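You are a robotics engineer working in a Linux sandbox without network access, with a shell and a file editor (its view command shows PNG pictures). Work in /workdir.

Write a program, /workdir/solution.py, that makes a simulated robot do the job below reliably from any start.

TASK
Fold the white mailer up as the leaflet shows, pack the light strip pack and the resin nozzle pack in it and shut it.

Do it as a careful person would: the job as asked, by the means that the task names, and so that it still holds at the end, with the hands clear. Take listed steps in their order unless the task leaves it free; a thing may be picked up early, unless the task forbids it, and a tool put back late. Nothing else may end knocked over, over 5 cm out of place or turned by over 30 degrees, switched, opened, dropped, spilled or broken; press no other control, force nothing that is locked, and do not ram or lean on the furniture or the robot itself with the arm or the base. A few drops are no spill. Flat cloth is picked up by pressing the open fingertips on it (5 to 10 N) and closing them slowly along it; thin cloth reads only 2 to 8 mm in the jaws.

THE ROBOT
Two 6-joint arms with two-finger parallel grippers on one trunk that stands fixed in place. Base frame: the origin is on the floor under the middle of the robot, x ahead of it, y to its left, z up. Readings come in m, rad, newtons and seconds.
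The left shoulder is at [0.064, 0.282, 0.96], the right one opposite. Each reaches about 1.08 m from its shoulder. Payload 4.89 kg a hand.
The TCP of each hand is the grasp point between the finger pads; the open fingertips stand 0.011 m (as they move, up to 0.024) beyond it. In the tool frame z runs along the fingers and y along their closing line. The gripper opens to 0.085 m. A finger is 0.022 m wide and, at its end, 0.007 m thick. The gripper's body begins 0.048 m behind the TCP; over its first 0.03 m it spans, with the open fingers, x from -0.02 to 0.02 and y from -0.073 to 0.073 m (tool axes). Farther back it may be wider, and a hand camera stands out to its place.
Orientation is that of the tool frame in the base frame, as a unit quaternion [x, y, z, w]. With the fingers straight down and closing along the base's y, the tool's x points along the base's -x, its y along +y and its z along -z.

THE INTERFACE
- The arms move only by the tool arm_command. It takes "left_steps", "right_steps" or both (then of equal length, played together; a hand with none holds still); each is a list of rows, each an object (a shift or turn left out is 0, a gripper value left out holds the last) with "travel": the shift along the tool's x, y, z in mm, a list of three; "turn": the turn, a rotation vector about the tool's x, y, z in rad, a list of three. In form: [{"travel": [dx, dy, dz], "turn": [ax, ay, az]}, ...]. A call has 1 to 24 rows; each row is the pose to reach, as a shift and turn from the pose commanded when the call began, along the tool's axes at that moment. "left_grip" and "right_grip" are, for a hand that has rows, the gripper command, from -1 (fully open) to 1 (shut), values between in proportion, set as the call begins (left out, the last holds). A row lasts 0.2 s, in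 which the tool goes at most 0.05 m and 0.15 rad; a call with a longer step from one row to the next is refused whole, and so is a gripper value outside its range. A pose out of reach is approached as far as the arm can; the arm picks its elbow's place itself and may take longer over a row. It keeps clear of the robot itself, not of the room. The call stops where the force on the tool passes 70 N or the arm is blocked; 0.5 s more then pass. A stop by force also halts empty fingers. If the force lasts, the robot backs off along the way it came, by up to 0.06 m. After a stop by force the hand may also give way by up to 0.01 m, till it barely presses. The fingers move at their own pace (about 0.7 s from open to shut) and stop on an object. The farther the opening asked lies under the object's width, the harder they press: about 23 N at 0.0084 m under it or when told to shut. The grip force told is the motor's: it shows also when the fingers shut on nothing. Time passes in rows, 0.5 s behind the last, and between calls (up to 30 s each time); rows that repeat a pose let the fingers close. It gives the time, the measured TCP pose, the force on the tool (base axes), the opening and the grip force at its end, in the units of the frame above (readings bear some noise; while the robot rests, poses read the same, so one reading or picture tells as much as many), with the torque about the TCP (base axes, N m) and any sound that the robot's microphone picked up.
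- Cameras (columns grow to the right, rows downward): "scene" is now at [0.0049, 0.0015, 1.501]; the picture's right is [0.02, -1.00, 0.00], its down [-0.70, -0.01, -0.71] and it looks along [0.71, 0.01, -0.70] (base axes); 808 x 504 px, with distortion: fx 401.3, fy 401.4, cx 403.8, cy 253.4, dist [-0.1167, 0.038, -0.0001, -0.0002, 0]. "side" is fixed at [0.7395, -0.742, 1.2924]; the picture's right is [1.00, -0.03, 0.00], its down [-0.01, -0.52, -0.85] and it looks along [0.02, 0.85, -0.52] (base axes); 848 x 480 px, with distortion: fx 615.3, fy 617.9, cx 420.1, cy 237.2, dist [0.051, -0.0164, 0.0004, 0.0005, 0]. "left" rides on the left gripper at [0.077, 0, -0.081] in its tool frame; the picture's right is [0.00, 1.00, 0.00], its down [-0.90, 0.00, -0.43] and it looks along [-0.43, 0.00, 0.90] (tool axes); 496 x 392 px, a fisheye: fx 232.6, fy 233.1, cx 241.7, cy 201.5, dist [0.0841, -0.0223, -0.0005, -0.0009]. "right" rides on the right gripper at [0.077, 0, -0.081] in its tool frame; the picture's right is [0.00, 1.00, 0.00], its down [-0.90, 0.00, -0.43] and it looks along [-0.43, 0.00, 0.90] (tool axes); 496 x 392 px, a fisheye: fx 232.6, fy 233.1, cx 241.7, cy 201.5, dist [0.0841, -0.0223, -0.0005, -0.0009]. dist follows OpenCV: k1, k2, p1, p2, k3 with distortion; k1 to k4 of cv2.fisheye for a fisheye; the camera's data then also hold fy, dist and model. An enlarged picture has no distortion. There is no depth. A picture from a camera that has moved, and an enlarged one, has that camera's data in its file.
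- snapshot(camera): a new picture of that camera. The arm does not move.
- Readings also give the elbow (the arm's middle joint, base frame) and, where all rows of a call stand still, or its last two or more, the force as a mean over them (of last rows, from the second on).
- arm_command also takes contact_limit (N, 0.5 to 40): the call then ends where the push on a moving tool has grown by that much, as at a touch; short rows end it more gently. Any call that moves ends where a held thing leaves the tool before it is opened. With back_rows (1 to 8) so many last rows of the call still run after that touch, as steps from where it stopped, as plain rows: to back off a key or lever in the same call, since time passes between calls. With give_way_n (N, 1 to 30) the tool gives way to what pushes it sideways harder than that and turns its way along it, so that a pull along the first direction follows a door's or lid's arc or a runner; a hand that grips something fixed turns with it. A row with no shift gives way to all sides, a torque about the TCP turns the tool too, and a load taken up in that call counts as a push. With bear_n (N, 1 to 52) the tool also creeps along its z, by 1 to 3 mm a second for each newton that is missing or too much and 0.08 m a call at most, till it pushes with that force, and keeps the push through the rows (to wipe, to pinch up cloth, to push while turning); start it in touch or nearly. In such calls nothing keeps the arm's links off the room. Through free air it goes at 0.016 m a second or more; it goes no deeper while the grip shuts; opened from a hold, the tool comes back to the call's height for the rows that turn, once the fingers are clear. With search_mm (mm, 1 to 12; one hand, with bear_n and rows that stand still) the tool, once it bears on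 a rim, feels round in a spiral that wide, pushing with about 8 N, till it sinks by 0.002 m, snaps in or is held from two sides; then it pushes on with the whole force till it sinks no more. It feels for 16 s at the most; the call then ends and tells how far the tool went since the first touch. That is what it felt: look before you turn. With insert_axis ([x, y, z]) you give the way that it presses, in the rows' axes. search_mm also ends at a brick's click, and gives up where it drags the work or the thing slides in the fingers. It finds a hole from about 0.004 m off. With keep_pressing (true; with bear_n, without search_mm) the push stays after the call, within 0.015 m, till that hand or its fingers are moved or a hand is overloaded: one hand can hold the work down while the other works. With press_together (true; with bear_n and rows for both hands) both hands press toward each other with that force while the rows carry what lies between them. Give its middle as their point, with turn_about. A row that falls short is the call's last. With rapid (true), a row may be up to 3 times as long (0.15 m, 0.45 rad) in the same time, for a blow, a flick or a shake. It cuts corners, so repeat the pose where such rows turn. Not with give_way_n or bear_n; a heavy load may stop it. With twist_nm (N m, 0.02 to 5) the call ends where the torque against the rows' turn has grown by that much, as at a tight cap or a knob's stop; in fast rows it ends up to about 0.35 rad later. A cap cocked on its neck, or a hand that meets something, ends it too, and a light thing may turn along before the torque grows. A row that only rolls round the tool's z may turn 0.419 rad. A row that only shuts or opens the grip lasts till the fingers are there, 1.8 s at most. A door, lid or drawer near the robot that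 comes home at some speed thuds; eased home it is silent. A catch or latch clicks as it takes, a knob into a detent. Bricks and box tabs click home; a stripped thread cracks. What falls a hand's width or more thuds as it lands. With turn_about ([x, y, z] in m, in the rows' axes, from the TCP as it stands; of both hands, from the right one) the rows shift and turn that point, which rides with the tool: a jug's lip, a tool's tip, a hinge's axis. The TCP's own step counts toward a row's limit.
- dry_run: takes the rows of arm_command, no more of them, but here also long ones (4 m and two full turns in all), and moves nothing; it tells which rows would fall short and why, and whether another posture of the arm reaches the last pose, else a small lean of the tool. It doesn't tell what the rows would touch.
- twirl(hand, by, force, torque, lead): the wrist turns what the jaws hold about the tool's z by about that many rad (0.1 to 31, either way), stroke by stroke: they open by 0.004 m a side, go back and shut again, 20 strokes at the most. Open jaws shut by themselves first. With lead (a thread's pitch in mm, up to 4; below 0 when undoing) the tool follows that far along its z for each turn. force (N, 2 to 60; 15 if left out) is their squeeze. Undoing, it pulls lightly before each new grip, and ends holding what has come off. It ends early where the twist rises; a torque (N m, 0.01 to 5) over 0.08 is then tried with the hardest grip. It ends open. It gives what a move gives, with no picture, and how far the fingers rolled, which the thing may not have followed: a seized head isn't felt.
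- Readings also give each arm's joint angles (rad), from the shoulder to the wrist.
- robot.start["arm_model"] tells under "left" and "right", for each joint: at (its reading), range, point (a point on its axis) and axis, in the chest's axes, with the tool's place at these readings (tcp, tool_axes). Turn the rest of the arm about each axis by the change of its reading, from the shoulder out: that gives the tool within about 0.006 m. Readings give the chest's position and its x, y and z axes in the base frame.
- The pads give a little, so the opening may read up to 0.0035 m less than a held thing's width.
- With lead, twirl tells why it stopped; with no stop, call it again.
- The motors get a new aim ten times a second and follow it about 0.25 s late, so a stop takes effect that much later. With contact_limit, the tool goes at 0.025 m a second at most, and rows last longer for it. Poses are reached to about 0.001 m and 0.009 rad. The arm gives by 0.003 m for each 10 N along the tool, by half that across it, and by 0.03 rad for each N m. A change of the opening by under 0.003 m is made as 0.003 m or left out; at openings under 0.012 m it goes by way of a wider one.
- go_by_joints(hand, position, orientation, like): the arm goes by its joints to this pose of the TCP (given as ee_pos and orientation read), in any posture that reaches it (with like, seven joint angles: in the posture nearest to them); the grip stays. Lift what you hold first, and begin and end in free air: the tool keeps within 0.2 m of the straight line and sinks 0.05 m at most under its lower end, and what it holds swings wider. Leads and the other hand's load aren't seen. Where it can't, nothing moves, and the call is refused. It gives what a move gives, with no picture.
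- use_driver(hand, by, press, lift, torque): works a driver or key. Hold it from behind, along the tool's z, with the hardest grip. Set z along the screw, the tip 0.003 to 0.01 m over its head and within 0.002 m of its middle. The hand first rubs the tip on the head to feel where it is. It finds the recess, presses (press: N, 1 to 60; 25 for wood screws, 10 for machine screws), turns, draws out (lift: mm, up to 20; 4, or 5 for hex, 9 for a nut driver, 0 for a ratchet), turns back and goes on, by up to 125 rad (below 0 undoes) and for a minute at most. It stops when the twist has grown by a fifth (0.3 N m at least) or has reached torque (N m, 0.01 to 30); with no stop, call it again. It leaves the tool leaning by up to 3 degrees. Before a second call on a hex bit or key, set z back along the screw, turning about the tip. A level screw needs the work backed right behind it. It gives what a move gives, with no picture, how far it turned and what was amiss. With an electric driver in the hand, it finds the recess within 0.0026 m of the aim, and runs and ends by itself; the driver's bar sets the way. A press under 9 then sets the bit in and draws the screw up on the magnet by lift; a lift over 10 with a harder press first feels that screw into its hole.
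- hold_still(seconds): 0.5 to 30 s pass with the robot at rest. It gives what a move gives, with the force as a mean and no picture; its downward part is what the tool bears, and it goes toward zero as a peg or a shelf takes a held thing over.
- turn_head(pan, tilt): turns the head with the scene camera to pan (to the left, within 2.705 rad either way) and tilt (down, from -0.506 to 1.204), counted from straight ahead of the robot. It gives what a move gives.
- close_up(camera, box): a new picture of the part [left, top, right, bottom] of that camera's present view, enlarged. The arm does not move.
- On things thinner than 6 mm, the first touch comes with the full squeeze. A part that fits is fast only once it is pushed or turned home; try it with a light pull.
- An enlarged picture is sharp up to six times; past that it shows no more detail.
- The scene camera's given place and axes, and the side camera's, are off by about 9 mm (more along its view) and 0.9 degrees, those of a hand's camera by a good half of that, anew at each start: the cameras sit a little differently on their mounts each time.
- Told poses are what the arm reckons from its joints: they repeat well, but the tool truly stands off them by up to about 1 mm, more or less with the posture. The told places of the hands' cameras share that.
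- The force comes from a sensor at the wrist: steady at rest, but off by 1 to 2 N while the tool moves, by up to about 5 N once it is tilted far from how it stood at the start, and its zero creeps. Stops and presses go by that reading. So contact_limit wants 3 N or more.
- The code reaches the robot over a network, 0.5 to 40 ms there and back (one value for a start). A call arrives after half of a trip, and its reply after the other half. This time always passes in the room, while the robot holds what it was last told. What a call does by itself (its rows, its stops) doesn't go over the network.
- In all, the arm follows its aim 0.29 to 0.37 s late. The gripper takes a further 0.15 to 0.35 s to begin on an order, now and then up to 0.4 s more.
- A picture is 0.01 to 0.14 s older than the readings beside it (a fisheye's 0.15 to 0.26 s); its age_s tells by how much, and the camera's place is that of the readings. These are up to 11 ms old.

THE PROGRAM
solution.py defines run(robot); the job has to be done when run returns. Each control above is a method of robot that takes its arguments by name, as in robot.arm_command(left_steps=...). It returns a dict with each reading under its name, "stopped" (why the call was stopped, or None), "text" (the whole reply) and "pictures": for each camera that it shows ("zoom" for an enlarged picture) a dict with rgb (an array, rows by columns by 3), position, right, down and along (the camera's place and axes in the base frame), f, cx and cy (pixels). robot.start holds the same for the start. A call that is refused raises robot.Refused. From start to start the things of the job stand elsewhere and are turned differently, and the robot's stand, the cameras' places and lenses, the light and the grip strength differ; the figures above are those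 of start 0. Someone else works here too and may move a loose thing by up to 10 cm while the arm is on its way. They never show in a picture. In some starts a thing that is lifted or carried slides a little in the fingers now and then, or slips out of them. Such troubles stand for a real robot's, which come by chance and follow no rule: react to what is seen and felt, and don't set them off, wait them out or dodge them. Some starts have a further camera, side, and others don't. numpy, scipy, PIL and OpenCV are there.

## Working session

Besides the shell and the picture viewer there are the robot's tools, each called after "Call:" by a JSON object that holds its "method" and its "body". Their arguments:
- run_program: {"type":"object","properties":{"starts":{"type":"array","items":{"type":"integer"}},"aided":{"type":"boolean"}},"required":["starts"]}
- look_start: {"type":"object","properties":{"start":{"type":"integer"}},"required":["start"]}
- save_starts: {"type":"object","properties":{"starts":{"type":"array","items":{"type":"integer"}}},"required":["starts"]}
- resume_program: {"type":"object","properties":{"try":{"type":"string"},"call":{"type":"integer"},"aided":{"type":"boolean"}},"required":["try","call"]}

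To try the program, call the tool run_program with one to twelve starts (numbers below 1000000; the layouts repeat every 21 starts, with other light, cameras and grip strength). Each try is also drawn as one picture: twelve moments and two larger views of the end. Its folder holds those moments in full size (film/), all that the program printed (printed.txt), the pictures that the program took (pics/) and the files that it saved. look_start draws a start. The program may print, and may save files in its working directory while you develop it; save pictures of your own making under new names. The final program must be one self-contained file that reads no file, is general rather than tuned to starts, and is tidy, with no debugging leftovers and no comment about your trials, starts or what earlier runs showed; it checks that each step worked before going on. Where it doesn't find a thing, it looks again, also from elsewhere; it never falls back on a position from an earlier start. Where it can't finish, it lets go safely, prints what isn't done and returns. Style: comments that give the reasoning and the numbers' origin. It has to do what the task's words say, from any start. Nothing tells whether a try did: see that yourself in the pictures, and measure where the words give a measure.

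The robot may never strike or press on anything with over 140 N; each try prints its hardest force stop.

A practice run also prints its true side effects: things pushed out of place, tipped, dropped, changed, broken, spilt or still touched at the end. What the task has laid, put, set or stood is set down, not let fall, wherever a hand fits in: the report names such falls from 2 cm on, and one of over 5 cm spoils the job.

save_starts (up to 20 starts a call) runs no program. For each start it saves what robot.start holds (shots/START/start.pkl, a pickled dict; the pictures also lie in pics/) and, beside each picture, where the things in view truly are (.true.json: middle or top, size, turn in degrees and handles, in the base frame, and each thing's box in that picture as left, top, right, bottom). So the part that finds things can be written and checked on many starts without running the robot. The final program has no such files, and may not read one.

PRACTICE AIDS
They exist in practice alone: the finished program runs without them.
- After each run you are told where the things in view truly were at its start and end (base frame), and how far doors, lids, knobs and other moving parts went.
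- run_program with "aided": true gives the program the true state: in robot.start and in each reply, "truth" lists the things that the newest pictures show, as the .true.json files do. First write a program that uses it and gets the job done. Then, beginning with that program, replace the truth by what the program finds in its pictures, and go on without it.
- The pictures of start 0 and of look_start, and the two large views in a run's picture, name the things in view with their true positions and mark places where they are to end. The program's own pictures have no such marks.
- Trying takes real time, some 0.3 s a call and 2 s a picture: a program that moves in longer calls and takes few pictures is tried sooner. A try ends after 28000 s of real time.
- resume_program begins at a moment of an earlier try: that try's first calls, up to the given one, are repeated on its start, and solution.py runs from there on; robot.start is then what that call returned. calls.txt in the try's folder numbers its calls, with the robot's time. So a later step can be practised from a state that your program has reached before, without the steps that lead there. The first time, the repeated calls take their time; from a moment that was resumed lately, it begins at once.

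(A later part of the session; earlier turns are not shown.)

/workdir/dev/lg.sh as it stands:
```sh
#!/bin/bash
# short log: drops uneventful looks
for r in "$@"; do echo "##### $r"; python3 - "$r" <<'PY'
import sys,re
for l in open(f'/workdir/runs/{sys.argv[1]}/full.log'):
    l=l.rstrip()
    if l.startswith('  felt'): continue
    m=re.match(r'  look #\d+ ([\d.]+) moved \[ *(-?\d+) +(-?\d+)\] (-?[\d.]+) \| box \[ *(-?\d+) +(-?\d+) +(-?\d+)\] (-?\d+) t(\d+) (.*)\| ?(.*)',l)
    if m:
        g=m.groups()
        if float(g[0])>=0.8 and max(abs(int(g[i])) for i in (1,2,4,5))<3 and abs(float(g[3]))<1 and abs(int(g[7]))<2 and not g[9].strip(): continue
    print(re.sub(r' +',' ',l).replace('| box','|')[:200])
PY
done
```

Call:
{"method": "run_program", "body": {"starts": [20,41,62,17], "aided": true}}

```text
start 20: the program ran to its end; ended at 94 s after 71 calls; force stops 0; side effects: none; picture: runs/085_start20/film.png
truly, at the start (base frame, m): white mailer middle [0.562, 0.62, 0.731], turned 3.0 degrees; light strip pack middle [0.7, 0.292, 0.738], turned -156.0 degrees; white mailer inside top [0.562, 0.624, 0.733], turned 3.0 degrees; resin nozzle pack middle [0.764, 0.414, 0.738], turned -177.0 degrees; white mailer left inner wall middle [0.38, 0.61, 0.731], turned to 0.0 degrees (shut 90.0, open 0.0); white mailer left front ear middle [0.458, 0.532, 0.731], turned to -0.0 degrees (shut 90.0, open 0.0); white mailer left wall top middle [0.412, 0.612, 0.731], turned to 0.0 degrees (shut 90.0, open 0.0); white mailer left outer wall middle [0.445, 0.614, 0.731], turned to -0.0 degrees (shut 90.0, open 0.0); water bottle middle [0.75, -0.17, 0.976], turned -135.0 degrees; white mailer left back ear middle [0.45, 0.696, 0.731], turned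 to 0.0 degrees (shut 90.0, open 0.0); white mailer front wall middle [0.567, 0.536, 0.731], turned to 0.0 degrees (shut 90.0, open 0.0); white mailer back wall middle [0.558, 0.703, 0.731], turned to -0.0 degrees (shut 90.0, open 0.0); white mailer left lid wing middle [0.456, 0.78, 0.731], turned to 0.0 degrees (shut 90.0, open 0.0); white mailer right front ear middle [0.675, 0.543, 0.731], turned to -0.0 degrees (shut 90.0, open 0.0); white mailer lid middle [0.554, 0.785, 0.731], turned to -0.0 degrees (shut 90.0, open 0.0)
truly, at the end (base frame, m): white mailer middle [0.562, 0.62, 0.731], turned 3.0 degrees; light strip pack middle [0.903, 0.48, 0.738], turned -135.0 degrees; white mailer inside top [0.562, 0.624, 0.733], turned 3.0 degrees; resin nozzle pack middle [0.764, 0.414, 0.738], turned -177.0 degrees; water bottle middle [0.75, -0.17, 0.976], turned -135.0 degrees; blue polish bottle middle [-0.039, 1.057, 0.767], turned -45.0 degrees; hull grey paint jar middle [0.643, -0.318, 0.69], turned -60.0 degrees; yellow paint jar middle [0.7, -0.233, 0.69], turned -60.0 degrees; rinsing glass middle [0.849, -0.269, 0.938], turned -135.0 degrees; duster middle [0.262, 0.991, 0.746], its own corners [[0.156, 1.033, 0.733], [0.266, 1.058, 0.733], [0.288, 0.884, 0.733], [0.282, 1.006, 0.747]], 27% lying open; paint drawer middle [0.761, -0.238, 0.698], slid to 0.0 (shut 0.0, open 0.33); blue paint jar middle [0.785, -0.177, 0.69], turned -60.0 degrees
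truly, parts that move: white mailer left inner wall turns from 90 (shut) to 0 (open) degrees: 0 at the start, 0 to 0 on the way, 0 at the end; white mailer left front ear turns from 90 (shut) to 0 (open) degrees: -0 at the start, -0 to -0 on the way, -0 at the end; white mailer left wall top turns from 90 (shut) to 0 (open) degrees: 0 at the start, 0 to 0 on the way, 0 at the end; white mailer left outer wall turns from 90 (shut) to 0 (open) degrees: -0 at the start, -0 to -0 on the way, -0 at the end; white mailer left back ear turns from 90 (shut) to 0 (open) degrees: 0 at the start, 0 to 0 on the way, 0 at the end; white mailer front wall turns from 90 (shut) to 0 (open) degrees: 0 at the start, 0 to 0 on the way, 0 at the end; white mailer back wall turns from 90 (shut) to 0 (open) degrees: -0 at the start, -0 to -0 on the way, -0 at the end; white mailer left lid wing turns from 90 (shut) to 0 (open) degrees: 0 at the start, 0 to 0 on the way, 0 at the end
While trying to lay the blank at the table's edge: there is no free place for the resin nozzle pack.
While trying to lay the blank at the table's edge: there is no free place for the resin nozzle pack.
While trying to lay the blank at the table's edge: there is no free place for the resin nozzle pack.
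While trying to lay the blank at the table's edge: there is no free place for the resin nozzle pack.
Not done: lay the blank at the table's edge; fold the front and back walls; fold the right back ear; fold the right front ear; fold the left back ear; fold the left front ear; fold and lock the right wall; fold and lock the left wall; pack the light strip pack; pack the resin nozzle pack; fold the lid's right wing; fold the lid's left wing; shut the lid

start 41: the program ran to its end; ended at 1580 s after 677 calls; force stops 1, the hardest at 70 N; side effects: none; picture: runs/085_start41/film.png
truly, at the start (base frame, m): white mailer middle [0.562, 0.62, 0.731], turned 3.0 degrees; light strip pack middle [0.7, 0.292, 0.738], turned -156.0 degrees; white mailer inside top [0.562, 0.624, 0.733], turned 3.0 degrees; resin nozzle pack middle [0.764, 0.414, 0.738], turned -177.0 degrees; white mailer left front ear middle [0.458, 0.532, 0.731], turned to -0.0 degrees (shut 90.0, open 0.0); water bottle cap middle [0.75, -0.17, 1.051], turned -135.0 degrees; water bottle middle [0.75, -0.17, 0.976], turned -135.0 degrees; white mailer left wall top middle [0.412, 0.612, 0.731], turned to 0.0 degrees (shut 90.0, open 0.0); white mailer left outer wall middle [0.445, 0.614, 0.731], turned to -0.0 degrees (shut 90.0, open 0.0); white mailer left inner wall middle [0.38, 0.61, 0.731], turned to 0.0 degrees (shut 90.0, open 0.0); white mailer front wall middle [0.567, 0.536, 0.731], turned to 0.0 degrees (shut 90.0, open 0.0); white mailer left back ear middle [0.45, 0.696, 0.731], turned to 0.0 degrees (shut 90.0, open 0.0); white mailer back wall middle [0.558, 0.703, 0.731], turned to -0.0 degrees (shut 90.0, open 0.0); white mailer right front ear middle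 [0.675, 0.543, 0.731], turned to -0.0 degrees (shut 90.0, open 0.0); white mailer left lid wing middle [0.456, 0.78, 0.731], turned to 0.0 degrees (shut 90.0, open 0.0); white mailer right outer wall middle [0.68, 0.625, 0.731], turned to -0.0 degrees (shut 90.0, open 0.0)
truly, at the end (base frame, m): white mailer middle [0.648, 0.402, 0.731], turned -75.0 degrees; light strip pack middle [0.637, 0.447, 0.741], turned -168.0 degrees; white mailer inside top [0.651, 0.403, 0.733], turned -75.0 degrees; resin nozzle pack middle [0.652, 0.384, 0.741], turned -165.0 degrees; water bottle middle [0.75, -0.17, 0.976], turned -135.0 degrees; blue polish bottle middle [-0.039, 1.057, 0.767], turned -45.0 degrees; water bottle cap middle [0.75, -0.17, 1.051], turned -135.0 degrees; yellow paint jar middle [0.7, -0.233, 0.69], turned -60.0 degrees; rinsing glass middle [0.849, -0.269, 0.938], turned -135.0 degrees; duster middle [0.262, 0.991, 0.746], its own corners [[0.156, 1.033, 0.733], [0.266, 1.058, 0.733], [0.288, 0.884, 0.733], [0.282, 1.006, 0.747]], 27% lying open; paint drawer middle [0.761, -0.238, 0.698], slid to 0.0 (shut 0.0, open 0.33)
truly, parts that move: white mailer left front ear turns from 90 (shut) to 0 (open) degrees: -0 at the start, -12.4 to 149 on the way, 89.5 at the end; white mailer left wall top turns from 90 (shut) to 0 (open) degrees: 0 at the start, -0.1 to 99.5 on the way, 92.2 at the end; white mailer left outer wall turns from 90 (shut) to 0 (open) degrees: -0 at the start, -0 to 90.4 on the way, 89.5 at the end; white mailer left inner wall turns from 90 (shut) to 0 (open) degrees: 0 at the start, 0 to 100.2 on the way, 87.1 at the end; white mailer front wall turns from 90 (shut) to 0 (open) degrees: 0 at the start, 0 to 140.8 on the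 way, 89.6 at the end; white mailer left back ear turns from 90 (shut) to 0 (open) degrees: 0 at the start, -13.2 to 145.1 on the way, 89.5 at the end; white mailer back wall turns from 90 (shut) to 0 (open) degrees: -0 at the start, -0 to 142.5 on the way, 90.8 at the end; white mailer right front ear turns from 90 (shut) to 0 (open) degrees: -0 at the start, -12.4 to 147.7 on the way, 89.5 at the end
While trying to fold the front and back walls: a hand was stopped (stopped in row 7 (left hand): the force on the tool passed its limit at 70 N (the readings are from after the stop); the commanded pose is now the measured one).
The mailer is folded, packed and shut.

start 62: the program ran to its end; ended at 1506 s after 654 calls; force stops 0; side effects: none; picture: runs/085_start62/film.png
truly, at the start (base frame, m): white mailer middle [0.562, 0.62, 0.731], turned 3.0 degrees; light strip pack middle [0.7, 0.292, 0.738], turned -156.0 degrees; white mailer inside top [0.562, 0.624, 0.733], turned 3.0 degrees; resin nozzle pack middle [0.764, 0.414, 0.738], turned -177.0 degrees; water bottle cap middle [0.75, -0.17, 1.051], turned -135.0 degrees; water bottle middle [0.75, -0.17, 0.976], turned -135.0 degrees; white mailer left front ear middle [0.458, 0.532, 0.731], turned to -0.0 degrees (shut 90.0, open 0.0); white mailer left outer wall middle [0.445, 0.614, 0.731], turned to -0.0 degrees (shut 90.0, open 0.0); white mailer front wall middle [0.567, 0.536, 0.731], turned to 0.0 degrees (shut 90.0, open 0.0); white mailer left wall top middle [0.412, 0.612, 0.731], turned to 0.0 degrees (shut 90.0, open 0.0); white mailer left inner wall middle [0.38, 0.61, 0.731], turned to 0.0 degrees (shut 90.0, open 0.0); white mailer left back ear middle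 [0.45, 0.696, 0.731], turned to 0.0 degrees (shut 90.0, open 0.0); white mailer back wall middle [0.558, 0.703, 0.731], turned to -0.0 degrees (shut 90.0, open 0.0); white mailer right front ear middle [0.675, 0.543, 0.731], turned to -0.0 degrees (shut 90.0, open 0.0); white mailer right outer wall middle [0.68, 0.625, 0.731], turned to -0.0 degrees (shut 90.0, open 0.0); white mailer left lid wing middle [0.456, 0.78, 0.731], turned to 0.0 degrees (shut 90.0, open 0.0)
truly, at the end (base frame, m): white mailer middle [0.648, 0.407, 0.731], turned -74.0 degrees; light strip pack middle [0.642, 0.449, 0.741], turned -166.0 degrees; white mailer inside top [0.652, 0.408, 0.733], turned -74.0 degrees; resin nozzle pack middle [0.657, 0.385, 0.741], turned -164.0 degrees; water bottle middle [0.75, -0.17, 0.976], turned -135.0 degrees; water bottle cap middle [0.75, -0.17, 1.051], turned -135.0 degrees; blue polish bottle middle [-0.039, 1.057, 0.767], turned -45.0 degrees; hull grey paint jar cap middle [0.643, -0.318, 0.707], turned -60.0 degrees; hull grey paint jar middle [0.643, -0.318, 0.69], turned -60.0 degrees; yellow paint jar middle [0.7, -0.233, 0.69], turned -60.0 degrees; rinsing glass middle [0.849, -0.269, 0.938], turned -135.0 degrees; duster middle [0.262, 0.991, 0.746], its own corners [[0.156, 1.033, 0.733], [0.266, 1.058, 0.733], [0.288, 0.884, 0.733], [0.282, 1.006, 0.747]], 27% lying open; paint drawer middle [0.761, -0.238, 0.698], slid to 0.0 (shut 0.0, open 0.33); blue paint jar cap middle [0.785, -0.177, 0.707], turned -60.0 degrees
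truly, parts that move: white mailer left front ear turns from 90 (shut) to 0 (open) degrees: -0 at the start, -14 to 145.4 on the way, 89.5 at the end; white mailer left outer wall turns from 90 (shut) to 0 (open) degrees: -0 at the start, -0 to 90.4 on the way, 89.5 at the end; white mailer front wall turns from 90 (shut) to 0 (open) degrees: 0 at the start, 0 to 141.6 on the way, 89.5 at the end; white mailer left wall top turns from 90 (shut) to 0 (open) degrees: 0 at the start, -0.1 to 99.6 on the way, 90.8 at the end; white mailer left inner wall turns from 90 (shut) to 0 (open) degrees: 0 at the start, 0 to 109.5 on the way, 88.5 at the end; white mailer left back ear turns from 90 (shut) to 0 (open) degrees: 0 at the start, -11.4 to 144.1 on the way, 89.5 at the end; white mailer back wall turns from 90 (shut) to 0 (open) degrees: -0 at the start, -0 to 141.6 on the way, 90.8 at the end; white mailer right front ear turns from 90 (shut) to 0 (open) degrees: -0 at the start, -14 to 148.6 on the way, 89.5 at the end
The mailer is folded, packed and shut.

start 17: the program ran to its end; ended at 1145 s after 540 calls; force stops 0; side effects: none; picture: runs/085_start17/film.png
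truly, at the start (base frame, m): white mailer middle [0.707, 0.073, 0.732], turned -97.0 degrees; light strip pack middle [0.676, -0.297, 0.738], turned 178.0 degrees; white mailer inside top [0.711, 0.072, 0.733], turned -97.0 degrees; resin nozzle pack middle [0.865, -0.172, 0.738], turned 127.0 degrees; white mailer left front ear middle [0.638, 0.19, 0.732], turned to -0.0 degrees (shut 90.0, open 0.0); white mailer front wall middle [0.624, 0.082, 0.732], turned to -0.0 degrees (shut 90.0, open 0.0); white mailer left outer wall middle [0.72, 0.19, 0.732], turned to 0.9 degrees (shut 90.0, open 0.0); white mailer right front ear middle [0.613, -0.026, 0.732], turned to 0.0 degrees (shut 90.0, open 0.0); white mailer left wall top middle [0.724, 0.223, 0.732], turned to 0.1 degrees (shut 90.0, open 0.0); white mailer left inner wall middle [0.728, 0.255, 0.733], turned to 0.1 degrees (shut 90.0, open 0.0); white mailer right inner wall middle [0.686, -0.109, 0.732], turned to 0.0 degrees (shut 90.0, open 0.0); white mailer right outer wall middle [0.693, -0.044, 0.732], turned to 0.0 degrees (shut 90.0, open 0.0); white mailer left back ear middle [0.801, 0.171, 0.731], turned to 0.0 degrees (shut 90.0, open 0.0); white mailer back wall middle [0.79, 0.063, 0.731], turned to 0.0 degrees (shut 90.0, open 0.0); white mailer right wall top middle [0.69, -0.077, 0.732], turned to -0.0 degrees (shut 90.0, open 0.0)
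truly, at the end (base frame, m): white mailer middle [0.665, 0.044, 0.731], turned -87.0 degrees; light strip pack middle [0.668, 0.0, 0.741], turned -174.0 degrees; white mailer inside top [0.669, 0.045, 0.733], turned -87.0 degrees; resin nozzle pack middle [0.665, 0.063, 0.741], turned -176.0 degrees; water bottle middle [0.36, -0.7, 0.976], turned 180.0 degrees; rinsing glass middle [0.36, -0.84, 0.938], turned 180.0 degrees; blue polish bottle middle [0.67, 0.725, 0.767], turned -90.0 degrees; white paint jar middle [0.48, -0.71, 0.69], turned -105.0 degrees; paint drawer middle [0.32, -0.757, 0.698], slid to 0.0 (shut 0.0, open 0.33); duster middle [0.836, 0.465, 0.746], its own corners [[0.791, 0.57, 0.733], [0.886, 0.509, 0.733], [0.779, 0.371, 0.733], [0.861, 0.462, 0.747]], 27% lying open
truly, parts that move: white mailer left front ear turns from 90 (shut) to 0 (open) degrees: -0 at the start, -13.5 to 148.8 on the way, 89.5 at the end; white mailer front wall turns from 90 (shut) to 0 (open) degrees: -0 at the start, -0 to 141.3 on the way, 89.5 at the end; white mailer left outer wall turns from 90 (shut) to 0 (open) degrees: 0.9 at the start, 0 to 92.3 on the way, 89.5 at the end; white mailer right front ear turns from 90 (shut) to 0 (open) degrees: 0 at the start, -13.5 to 144.6 on the way, 89.5 at the end; white mailer left wall top turns from 90 (shut) to 0 (open) degrees: 0.1 at the start, -0.2 to 92 on the way, 90.6 at the end; white mailer left inner wall turns from 90 (shut) to 0 (open) degrees: 0.1 at the start, -0 to 120.1 on the way, 88.7 at the end; white mailer right inner wall turns from 90 (shut) to 0 (open) degrees: 0 at the start, 0 to 109.5 on the way, 89.4 at the end; white mailer right outer wall turns from 90 (shut) to 0 (open) degrees: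 0 at the start, 0 to 90.4 on the way, 89.5 at the end
The mailer is folded, packed and shut.
```

```bash
cd /workdir && dev/lg.sh 085_start20 085_start41 | cut -c1-170
```

```text
##### 085_start20
== lay the blank at the table's edge #1 t=0 real 3
 look #18 0.96 moved [0 0] 0.0 | [-1 13 1] 1 t0 |
 calibrated [561.1 619.4 734. 2.6] [-0.71, -0.37, 0.8, -1.06, 3.68, 8.53, 0.2, -0.55, -0.11, -3.82, -8.5, -0.38] ['0.97', '0.95', '0.96', '0.95'] box [ 1 1 -3] 0 t0
 goal [ 22. -238.] 0 [ -40.5 -18.7 23.9 -254.6 -254.6 -254.6]
 light strip pack #26 true [ 124. -334. 4.] -69 t0 ['0.6 [ 123.1 -333.1] -68']
 light strip pack #29 true [ 124. -334. 4.] -69 t0 ['0.5 [ 123.2 -332.8] -69']
 grip 47.7 3.3: #33 t=49 [-126 -332 8] F [0 0 1] w48 box [ 1 0 -3] 0 t0
 grip 47.7 6.1: #36 t=53 [-126 -332 8] F [0 0 1] w48 box [ 1 0 -3] 0 t0
TROUBLE there is no free place for the resin nozzle pack ['lay_out:1524', 'end_wall_station:1538', 'station:1111', 'shift:1125', 'clear_packs:1337']
 trouble: #47 t=72 [-141 -824 245] F [0 0 0] w85 box [ 1 0 -3] 0 t0
== lay the blank at the table's edge #50 t=78 real 94
 goal [ 22. -238.] 0 [ -40.5 -18.7 23.9 -254.6 -254.6 -254.6]
TROUBLE there is no free place for the resin nozzle pack ['lay_out:1524', 'end_wall_station:1538', 'station:1111', 'shift:1125', 'clear_packs:1337']
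 trouble: #54 t=78 [-141 -823 245] F [0 0 0] w85 box [ 1 0 -3] 0 t0
== lay the blank at the table's edge #57 t=84 real 100
 goal [ 22. -238.] 0 [ -40.5 -18.7 23.9 -254.6 -254.6 -254.6]
TROUBLE there is no free place for the resin nozzle pack ['lay_out:1524', 'end_wall_station:1538', 'station:1111', 'shift:1125', 'clear_packs:1337']
 trouble: #61 t=84 [-141 -823 245] F [0 0 0] w85 box [ 1 0 -3] 0 t0
== lay the blank at the table's edge #64 t=89 real 106
 goal [ 22. -238.] 0 [ -40.5 -18.7 23.9 -254.6 -254.6 -254.6]
TROUBLE there is no free place for the resin nozzle pack ['lay_out:1524', 'end_wall_station:1538', 'station:1111', 'shift:1125', 'clear_packs:1337']
 trouble: #68 t=89 [-141 -823 245] F [0 0 0] w85 box [ 1 0 -3] 0 t0
END #71 real 112
##### 085_start41
== lay the blank at the table's edge #1 t=0 real 4
 look #18 0.98 moved [0 0] 0.0 | [19 -6 1] 0 t0 |
 calibrated [562.2 620.4 731.9 3.1] [-0.01, 0.39, -0.25, -2.97, 2.63, -6.24, -0.3, -0.03, -0.41, 14.96, -9.45, 21.3] ['0.93', '0.95', '0.91', '0.99'] box [ 0 0 -1] -0 t0
 goal [ 22. -238.] 0 [ -42.6 -21.9 23.9 -258.1 -258.1 -258.1]
 light strip pack #26 true [ 120. -335. 6.] -69 t0 ['0.5 [ 120.4 -335. ] -68']
 light strip pack #29 true [ 120. -335. 6.] -69 t0 ['0.5 [ 120.3 -334.9] -69']
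 grip 47.6 6.3: #33 t=51 [-123 -334 9] F [0 1 0] w48 box [ 0 0 -1] -0 t0
 resin nozzle pack #47 true [ 190. -217. 6.] 90 t0 ['0.4 [ 191.6 -216.7] -90']
 resin nozzle pack #50 true [ 190. -217. 6.] 90 t0 ['0.4 [ 191.3 -216.8] -90']
 grip 47.6 5.9: #54 t=88 [-195 -216 9] F [1 0 0] w48 box [ 0 0 -1] -0 t0
 look #78 0.97 moved [17 3] 7.2 | [0 0 0] -0 t0 |
 look #93 0.94 moved [-2 3] 3.2 | [-1 -1 0] -0 t0 |
 station [ 24.8 -227.9] 1.2 [ -52.1 -32.5 13. -269. -269. -269. ]
 calibrated [393.4 548.3 731.1 -44.1] [0.01, 0.28, -0.01, -2.45, 2.38, -5.06, 0.1, 0.41, -0.22, 6.48, -0.5, 21.9] ['0.95', '0.88', '0.97', '0.93'] box [0 0 1] 0 t0
== fold the front and back walls #107 t=192 real 259 {'yaw': 45.1, 'left': 334.9, 'front': 641.3, 'right': -343.1, 'back': 1073.3}
 station [ 24.4 -226.7] 0.8 [ -50.4 -30. 12. -266.2 -266.2 -266.2]
 base up: #120 t=222 [ 33 3 141] F [-1 -3 -1] w0 box [ 1 38 52] 0 t72 back=72 front=9
 look #131 0.97 moved [ 0 -1] 0.1 | [ 1 -1 0] 0 t0 back=31 front=1 | back:30/31
TROUBLE a hand was stopped (stopped in row 7 (left hand): the force on the tool passed its limit at 70 N (the readings are from after the stop); the commanded pose is now
 trouble: #137 t=258 [ 30 -27 34] F [-1 -1 3] w0 box [0 3 0] 0 t0 front=136 Rfe=-3 Lfe=-3
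== fold the front and back walls #143 t=275 real 391 {'yaw': 45.1, 'left': 334.9, 'front': 641.3, 'right': -343.1, 'back': 1073.3}
 look #145 0.92 moved [ 6 29] 8.6 | [-1 7 29] -1 t31 | front:78/nan
 goal [ 22. -238.] 0 [ -42.6 -21.9 23.9 -258.1 -258.1 -258.1]
 look #150 0.90 moved [-1 -1] -0.1 | [ 0 -1 0] -0 t0 front=78 Lfe=-1 Rfe=-1 | back:29/30
 look #156 0.89 moved [-1 5] -0.3 | [ 0 0 -1] 0 t0 |
 station [ 26.7 -237.3] -0.3 [ -46.3 -25. 22.9 -260.9 -260.9 -260.9]
 look #161 0.96 moved [0 0] -0.1 | [ 0 -1 -1] 0 t0 back=29 | back:27/29
 over 148.0 146.0: #167 t=335 [ 30 -27 29] F [ 1 -7 5] w0 box [ 1 0 -1] 0 t0 front=141 Rfe=-12 Lfe=-12
 look #171 0.97 moved [0 1] 0.3 | [ 0 0 -1] -0 t0 front=84 Lfe=-1 Rfe=-1 | front:83/84
 over 147.1 146.2: #188 t=388 [45 8 44] F [-1 4 7] w0 box [ 1 -1 0] -0 t0 Lbe=-10 back=142 lid=8 Rbe=-10
 look #192 0.83 moved [ 0 -1] 0.4 | [1 0 0] -0 t0 Rbe=-1 Lbe=-1 back=84 lid=1 | back:85/84
== fold the right back ear #195 t=411 real 646
 goal [ 42. -283.] -60 [20.8 14.8 7. ]
 station [ 41.2 -282.8] -60.0 [20.2 14.2 6.5]
 look #209 0.93 moved [0 0] -0.0 | [0 0 0] -0 t0 back=80 |
 look #222 0.88 moved [0 0] -0.0 | [0 0 0] -0 t0 Rbe=85 | Rbe:86/85
== fold the right front ear #225 t=490 real 760
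 goal [ 22. -283.] -30 [15.2 17.7 21. ]
 look #231 0.88 moved [0 0] -0.1 | [0 0 0] -0 t0 back=77 |
 station [ 22.1 -282.6] -30.4 [12.9 15.2 18.9]
 look #254 0.87 moved [0 0] 0.1 | [0 0 0] 0 t0 Rfe=87 | Rfe:88/87
== fold the left back ear #257 t=576 real 879
 goal [ 62. -238.] 0 [-81.8 -61.9 21.9]
 look #263 0.98 moved [0 0] -0.1 | [0 0 0] 0 t0 front=79 |
 station [ 62. -238.4] -0.4 [-80.3 -59.8 22.9]
 look #272 0.88 moved [0 0] 0.0 | [ 0 0 -1] 0 t0 back=75 |
 look #285 0.82 moved [0 0] 0.0 | [1 0 0] 0 t0 Lbe=85 | Lbe:100/85
== fold the left front ear #288 t=652 real 1007
 goal [ 122. -253.] -15 [-85.6 -42. 22.9]
 look #293 0.99 moved [0 0] -0.1 | [1 0 0] 0 t0 back=80 | Lbe:100/85
 look #300 0.77 moved [0 0] -0.1 | [ 0 0 -1] 0 t0 |
 station [ 122.2 -253.1] -15.1 [-85.3 -41.5 23.1]
 look #302 0.75 moved [0 0] 0.0 | [ 0 0 -1] -0 t0 | Lbe:100/85
 look #306 0.73 moved [0 0] 0.1 | [0 0 0] -0 t0 | Lbe:101/85
 look #314 0.74 moved [0 2] -0.3 | [0 1 0] 0 t0 Lfe=88 | Lfe:90/88 Lbe:101/85
== fold and lock the right wall #317 t=724 real 1099
 look #319 0.79 moved [0 0] -0.2 | [0 0 0] 0 t0 |
 goal [ 22. -238.] 0 [23.9 -8.6]
 station [ 22. -237.9] 0.0 [23.8 -8.7]
 look #332 0.95 moved [0 0] -0.0 | [ 0 0 -1] -0 t0 lid=-0 back=76 | Lbe:101/85
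 side up: #342 t=785 [ 94 -16 87] F [ 0 0 -1] w0 box [ 0 4 -1] 3 t0 Rin=4 Rtop=5 Rfe=90 Rout=90 Rbe=90
 look #345 0.93 moved [-1 4] 2.9 | [ 1 0 -1] 0 t0 Rin=1 Rtop=1 Rfe=87 | Rout:47/nan Lbe:101/85
 goal [ 82. -373.] -45 [25.2]
 look #352 0.79 moved [0 0] -0.1 | [ 0 0 -1] 0 t0 Rout=48 Rbe=85 | Lbe:99/85
 station [ 82.2 -371.8] -44.6 [25.]
 look #367 0.77 moved [0 0] -0.0 | [ 0 1 -1] 1 t0 | Lbe:99/85
 rolled: #372 [72.3 18.8 38.3] F [-2 -1 3] w39.9 g0.8 out 91.7 top 56.2 in 76.1 tab [37.9 22.9] fe 97 be 98 front 77.5 back 75.5
 touch: #377 [82.7 17.5 20.9] F [-3 -2 3] w15.1 g11.9 out 90.3 top 48.9 in 122.4 tab [73.9 6.3] fe 90 be 90 front 79.0 back 78.3
 bear: #381 [85.2 19. 13.8] F [ 7 -4 21] w9.2 g18.6 out 90.4 top 59.1 in 120.4 tab [81.7 4.7] fe 90 be 90 front 80.4 back 80.5
 ears down: #388 [83.5 19.3 12.8] F [ 2 -1 25] w9.5 g18.6 out 90.3 top 62.7 in 117.0 tab [81.7 4.3] fe 90 be 90 front 81.4 back 81.6
 ears off: #392 [83.1 19.2 12.6] F [ 1 -1 25] w9.2 g19.2 out 90.2 top 64.7 in 115.1 tab [81.7 4.1] fe 90 be 90 front 81.6 back 81.6
 #395 ['heard: click, click']
 bear: #396 [83. 18.8 9.3] F [ 4 -3 29] w9.5 g4.2 out 90.2 top 79.7 in 100.7 tab [81.7 2.3] fe 90 be 90 front 82.8 back 82.8
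 lid back: #400 t=913 [ 46 93 128] F [-1 -2 2] w0 box [-2 1 -1] 1 t0 Rout=90 Rin=91 Rtop=89 Rbe=90 Rfe=90 lid=-25 back=84 front=88
== fold and lock the left wall #406 t=927 real 1459
 goal [ 22. -568.] 0 [-89.3 17.1 -89.3 -39.2]
 look #409 0.86 moved [0 0] -0.1 | [ 0 1 -1] 0 t0 lid=-10 back=88 | Lbe:99/85
 look #416 0.93 moved [-1 1] 0.2 | [ 3 0 -1] -0 t0 |
 station [ 22.9 -566.5] 0.2 [-90.2 16.4 -90.2 -38.1]
 look #418 0.91 moved [0 0] 0.1 | [ 3 0 -1] -0 t0 | Lbe:99/85
 look #422 0.91 moved [0 0] 0.0 | [ 3 0 -1] -0 t0 | Lbe:99/85
 side up: #429 t=991 [ 95 -17 84] F [3 1 0] w0 box [ 1 3 -1] -5 t0 Lin=4 Ltop=6 Lfe=90 Lout=90 Lbe=90
 look #432 0.82 moved [-2 3] -5.7 | [ 3 0 -1] 0 t0 Lbe=85 Lfe=88 Lout=48 Lin=1 | Lbe:99/85 Lout:48/48
 look #437 0.91 moved [ 0 -1] -0.0 | [ 3 1 -1] 0 t0 |
 goal [ 82. -418.] -45 [-11.4 22.1]
 station [ 79. -418.4] -45.5 [-8. 10.1]
 look #454 0.84 moved [0 0] 0.0 | [ 1 1 -1] 0 t0 Rwing=-2 | Lbe:99/85
 rolled: #459 [71.9 18.6 37.9] F [1 0 3] w39.9 g0.6 out 90.4 top 99.5 in 28.8 tab [34.7 22.1] fe 90 be 90 front nan back nan
 #464 ['heard: click, click']
 touch: #465 [84.8 17.8 11. ] F [3 1 0] w11.2 g0.3 out 89.6 top 80.3 in 98.9 tab [80.5 2.3] fe 90 be 90 front nan back 88.7
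 bear: #468 [85.6 16.9 8.2] F [ 4 0 22] w9.5 g3.4 out 89.6 top 91.9 in 88.5 tab [81.6 0.9] fe 90 be 90 front nan back 88.9
== pack the light strip pack #476 t=1099 real 1765
 goal [ 62. -238.] 0 [30.]
 look #479 0.90 moved [-1 0] -0.1 | [ 1 1 -1] 1 t0 front=89 Ltop=92 Lfe=90 Lin=87 Lout=90 |
 station [ 61.5 -239.2] -0.0 [27.4]
 share light strip pack 0.0
 share resin nozzle pack 0.0
 light strip pack #494 true [397. 278. 6.] -0 t0 ['0.8 [396.3 278.8] -0']
 light strip pack #497 true [397. 278. 6.] -0 t0 ['0.6 [396.5 278.9] -0']
 grip 47.6 4.1: #501 t=1149 [-396 282 9] F [1 1 0] w48 box [ 0 0 -1] -0 t0
 light strip pack #506 true [174. -11. 35.] -0 t0 ['0.3 [174.1 -7.5] -0']
 hidden #507 (np.float32(22.327791), np.int64(24)) box [ 0 0 -1] -0 t0 back=89
 light strip pack #514 true [-20. 3. 9.] -0 t0 ['2.6 [-20.5 9.6] -0']
 share light strip pack 0.1
== pack the resin nozzle pack #518 t=1176 real 1870
 station [ 61.5 -238.8] 0.0 [27.7]
 share resin nozzle pack 0.0
 share light strip pack 0.1
 resin nozzle pack #533 true [288. 308. 6.] -0 t0 ['0.5 [287.3 309. ] -0']
 resin nozzle pack #536 true [288. 308. 6.] -0 t0 ['0.4 [287.5 309.1] -0']
 grip 47.6 4.2: #540 t=1215 [-287 312 10] F [2 1 0] w48 box [ 0 0 -1] -0 t0
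 resin nozzle pack #545 true [174. -11. 31.] -0 t0 ['0.8 [174.3 -11.1] 0']
 hidden #546 (np.float32(17.0), np.int64(17)) box [ 0 0 -1] -0 t0
 resin nozzle pack #553 true [20. 2. 9.] -0 t0 ['2.3 [18.6 6.1] 0']
 share resin nozzle pack 0.107
== fold the lid's right wing #557 t=1243 real 1959
 goal [ 82. -358.] -75 [21.1 9.9]
 station [ 80.6 -357. ] -75.0 [22.3 8. ]
 look #571 0.91 moved [0 0] 0.0 | [ 0 0 -1] -0 t0 Lbe=90 |
 look #576 0.86 moved [-1 5] -0.2 | [ 0 0 -1] 0 t0 tuck=4 lid=0 back=91 | lid:-1/0 tuck:5/4
 look #584 0.83 moved [0 0] -0.1 | [ 0 0 -1] 0 t0 Rwing=91 | Rwing:90/91
== fold the lid's left wing #587 t=1334 real 2147
 goal [ 22. -463.] -30 [-65.8 20.7]
 look #593 0.87 moved [0 0] 0.0 | [ 0 0 -1] 0 t0 lid=-5 tuck=2 |
 look #601 0.85 moved [-3 -2] -0.3 | [ 2 1 -1] 0 t0 |
 station [ 21.3 -459.6] -30.3 [-65.5 21.8]
 look #608 0.84 moved [-2 9] -2.3 | [2 1 0] 0 t0 lid=2 | lid:2/2 tuck:3/2
 look #616 0.80 moved [ 0 -1] 0.4 | [ 3 1 -1] 0 t0 Lwing=91 | Lwing:92/91
== shut the lid #619 t=1431 real 2327
 look #621 0.85 moved [0 0] -0.0 | [ 3 1 -1] 0 t0 | lid:-3/nan tuck:0/nan
 goal [ 102. -508.] -30 [ 22.6 -166.4]
 look #624 0.91 moved [0 0] -0.0 | [ 3 1 -1] 0 t0 lid=-4 |
 look #632 0.83 moved [ 1 -2] -0.2 | [ 3 1 -1] 0 t0 |
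 station [ 100.1 -507.6] -30.2 [ 22.6 -164.5]
 look #634 0.77 moved [1 0] -0.1 | [ 2 1 -1] 0 t0 |
 look #638 0.79 moved [0 0] -0.0 | [ 1 1 -1] 0 t0 |
 look #646 0.80 moved [0 0] -0.0 | [ 2 1 -1] 0 t0 tuck=6 lid=-1 | lid:-2/-1 tuck:9/6
 tuck bent: #648 t=1503 [ 20 71 159] F [ 1 0 10] w3 box [ 2 1 -1] 0 t0 tuck=106 lid=-17 back=88
 look #654 0.73 moved [-1 0] 0.1 | [ 3 2 -1] 0 t0 back=90 lid=-7 tuck=53 | lid:-6/-7 tuck:52/53
 lid 68: #659 t=1537 [ 0 -30 82] F [ 3 -2 3] w35 box [ 3 2 -1] 0 t0 tuck=107 lid=64
 lid home: #667 t=1548 [ 0 -36 61] F [1 0 2] w34 box [ 3 2 -1] 0 t0 lid=90 tuck=90
 look #674 0.73 moved [0 0] 0.0 | [ 3 2 -1] 0 t0 |
 lid 178.29065 177.02155
 share light strip pack 0.0
 share resin nozzle pack 0.0
END #677 real 2621
```

View /workdir/runs/085_start41/film.png

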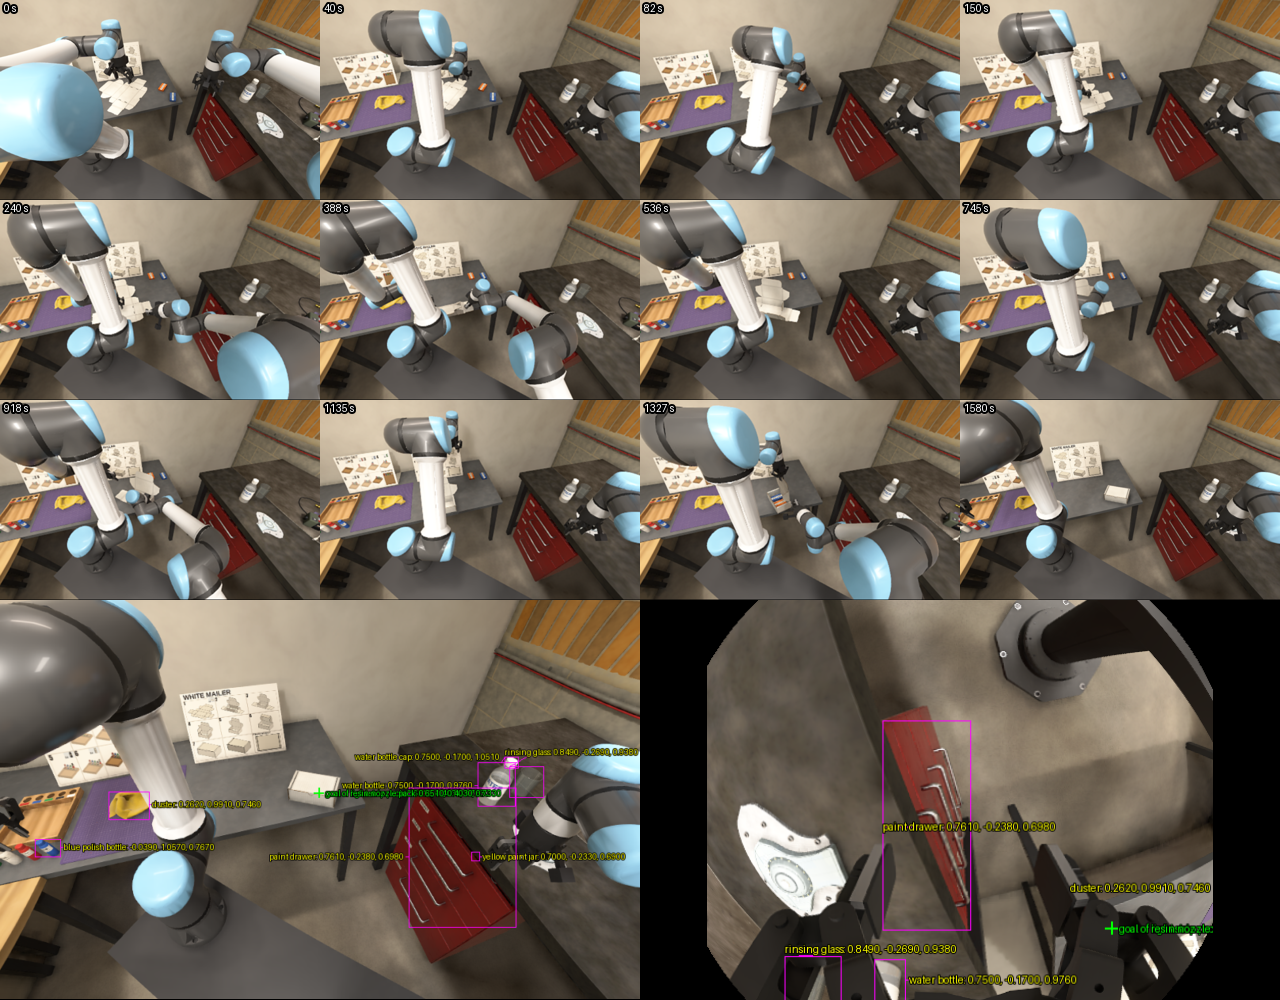

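```bash
cd /workdir && python3 - <<'E'
import pickle,glob,numpy as np
np.set_printoptions(precision=1,suppress=True)
for r,n in (('085_start20',50),('085_start41',107),('085_start62',None)):
    fs=sorted(glob.glob(f'runs/{r}/state_*.pkl'),key=lambda f:int(f.split('_')[-1][:-4]))
    st=pickle.load(open(fs[1],'rb'))
    t=st['table']; print(r,{k:(np.round(v,1)) for k,v in t.items() if np.ndim(v)==0})
    for k,(o,y) in st['loose'].items(): print('  ',k,(o-t['origin'])@t['axes'],y-t['yaw'], np.hypot(o[0]-60,o[1]-420))
E
grep -n '#13[2-8] ' runs/085_start41/calls.log | cut -c1-330; dev/lg.sh 085_start62 | grep -E 'TROUBLE|==|goal|hidden|heard' | cut -c1-150
```

```text
085_start20 {'yaw': np.float64(44.6), 'left': np.float64(342.2), 'front': np.float64(639.5), 'right': np.float64(-335.8), 'back': np.float64(1068.5)}
   light strip pack [ 976.2 -290.9    0. ] -90.17274419682286 841.1873581819682
   resin nozzle pack [ 832.3 -239.6    0. ] 47.88317815890106 700.7191691756567
085_start41 {'yaw': np.float64(45.1), 'left': np.float64(334.9), 'front': np.float64(641.3), 'right': np.float64(-343.1), 'back': np.float64(1073.3)}
   light strip pack [ 981.4 -297.7    0. ] 90.08258336802025 845.9771092979886
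   resin nozzle pack [1011.2 -188.6    0. ] -89.34946229205985 803.9401298999921
085_start62 {'yaw': np.float64(45.2), 'left': np.float64(333.5), 'front': np.float64(641.4), 'right': np.float64(-346.0), 'back': np.float64(1073.4)}
   light strip pack [ 981.2 -300.3    0. ] 89.90011811542189 846.6843545019021
   resin nozzle pack [1011.  -190.8    0. ] -89.32872804919715 804.164294539035
90:#132 t=247.9 [1] n=9 {1: 0} {} e=[[0.5, 0.9, 0.0]] F=[[-1.0, 1.0, -0.0], [-4.0, -4.0, 29.0]] | 
91:#133 t=249.2 [1] n=3 {} {} e=[[-0.1, 0.1, 0.1]] F=[[-2.0, 1.0, 0.0], [-4.0, -4.0, 29.0]] | 
92:#134 t=254.6 [1] n=24 {} {} e=[[-0.6, -0.3, 1.6]] F=[[-2.0, -3.0, -1.0], [-4.0, -3.0, 29.0]] | 
93:#135 t=256.7 [1] n=7 {} {} e=[[-0.0, -0.4, 2.1]] F=[[-3.0, -2.0, 1.0], [-3.0, -3.0, 28.0]] | 
94:#136 t=258.5 [1] n=9 {} {} e=[[0.0, 0.0, 0.0]] F=[[-2.0, -0.0, 3.0], [0.0, 1.0, -1.0]] | stops so far: 1, the hardest at 70 N stopped in row 7 (left hand): the force on the tool passed its limit at 70 N (the readings are from after the stop); the commanded pose is now the measured one
95:#138 t=261.0 [-1] n=5 {-1: 85} {} e=[[0.3, -0.1, 0.1]] F=[[-1.0, -0.0, 2.0], [0.0, -0.0, 1.0]] | stops so far: 1, the hardest at 70 N
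== lay the blank at the table's edge #1 t=0 real 3
 goal [ 22. -238.] 0 [ -43. -22.5 23.9 -258.9 -258.9 -258.9]
== fold the front and back walls #109 t=195 real 263 {'yaw': 45.2, 'left': 333.5, 'front': 641.4, 'right': -346.0, 'back': 1073.4}
== fold the right back ear #167 t=340 real 524
 goal [ 62. -268.] -60 [20.1 15.7 5.6]
== fold the right front ear #198 t=421 real 660
 goal [ 22. -283.] -30 [15.4 17.9 21.5]
== fold the left back ear #230 t=505 real 773
 goal [ 62. -238.] 0 [-82.1 -62.4 21.5]
== fold the left front ear #261 t=580 real 886
 goal [ 122. -253.] -15 [-86. -42.5 22.7]
== fold and lock the right wall #289 t=651 real 1000
 goal [ 22. -238.] 0 [23.9 -8.7]
 goal [ 62. -328.] -30 [21.5]
 #367 ['heard: click, click']
== fold and lock the left wall #378 t=851 real 1340
 goal [ 22. -568.] 0 [-88.7 17.6 -88.7 -37.5]
 goal [ 82. -418.] -45 [-11.9 21.6]
 #440 ['heard: click, click']
== pack the light strip pack #449 t=1024 real 1651
 goal [ 62. -238.] 0 [30.]
 hidden #483 (np.float32(9.0), np.int64(10)) box [ 2 -1 -2] -0 t0
== pack the resin nozzle pack #494 t=1103 real 1762
 hidden #522 (np.float32(7.0), np.int64(7)) box [-4 0 -2] 0 t0 front=89
== fold the lid's right wing #533 t=1170 real 1854
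 goal [ 82. -358.] -75 [22.8 10.6]
== fold the lid's left wing #563 t=1261 real 2034
 goal [ 22. -478.] -30 [-63.9 20.7]
== shut the lid #596 t=1358 real 2235
 goal [ 102. -508.] -30 [ 22.6 -167.2]
```

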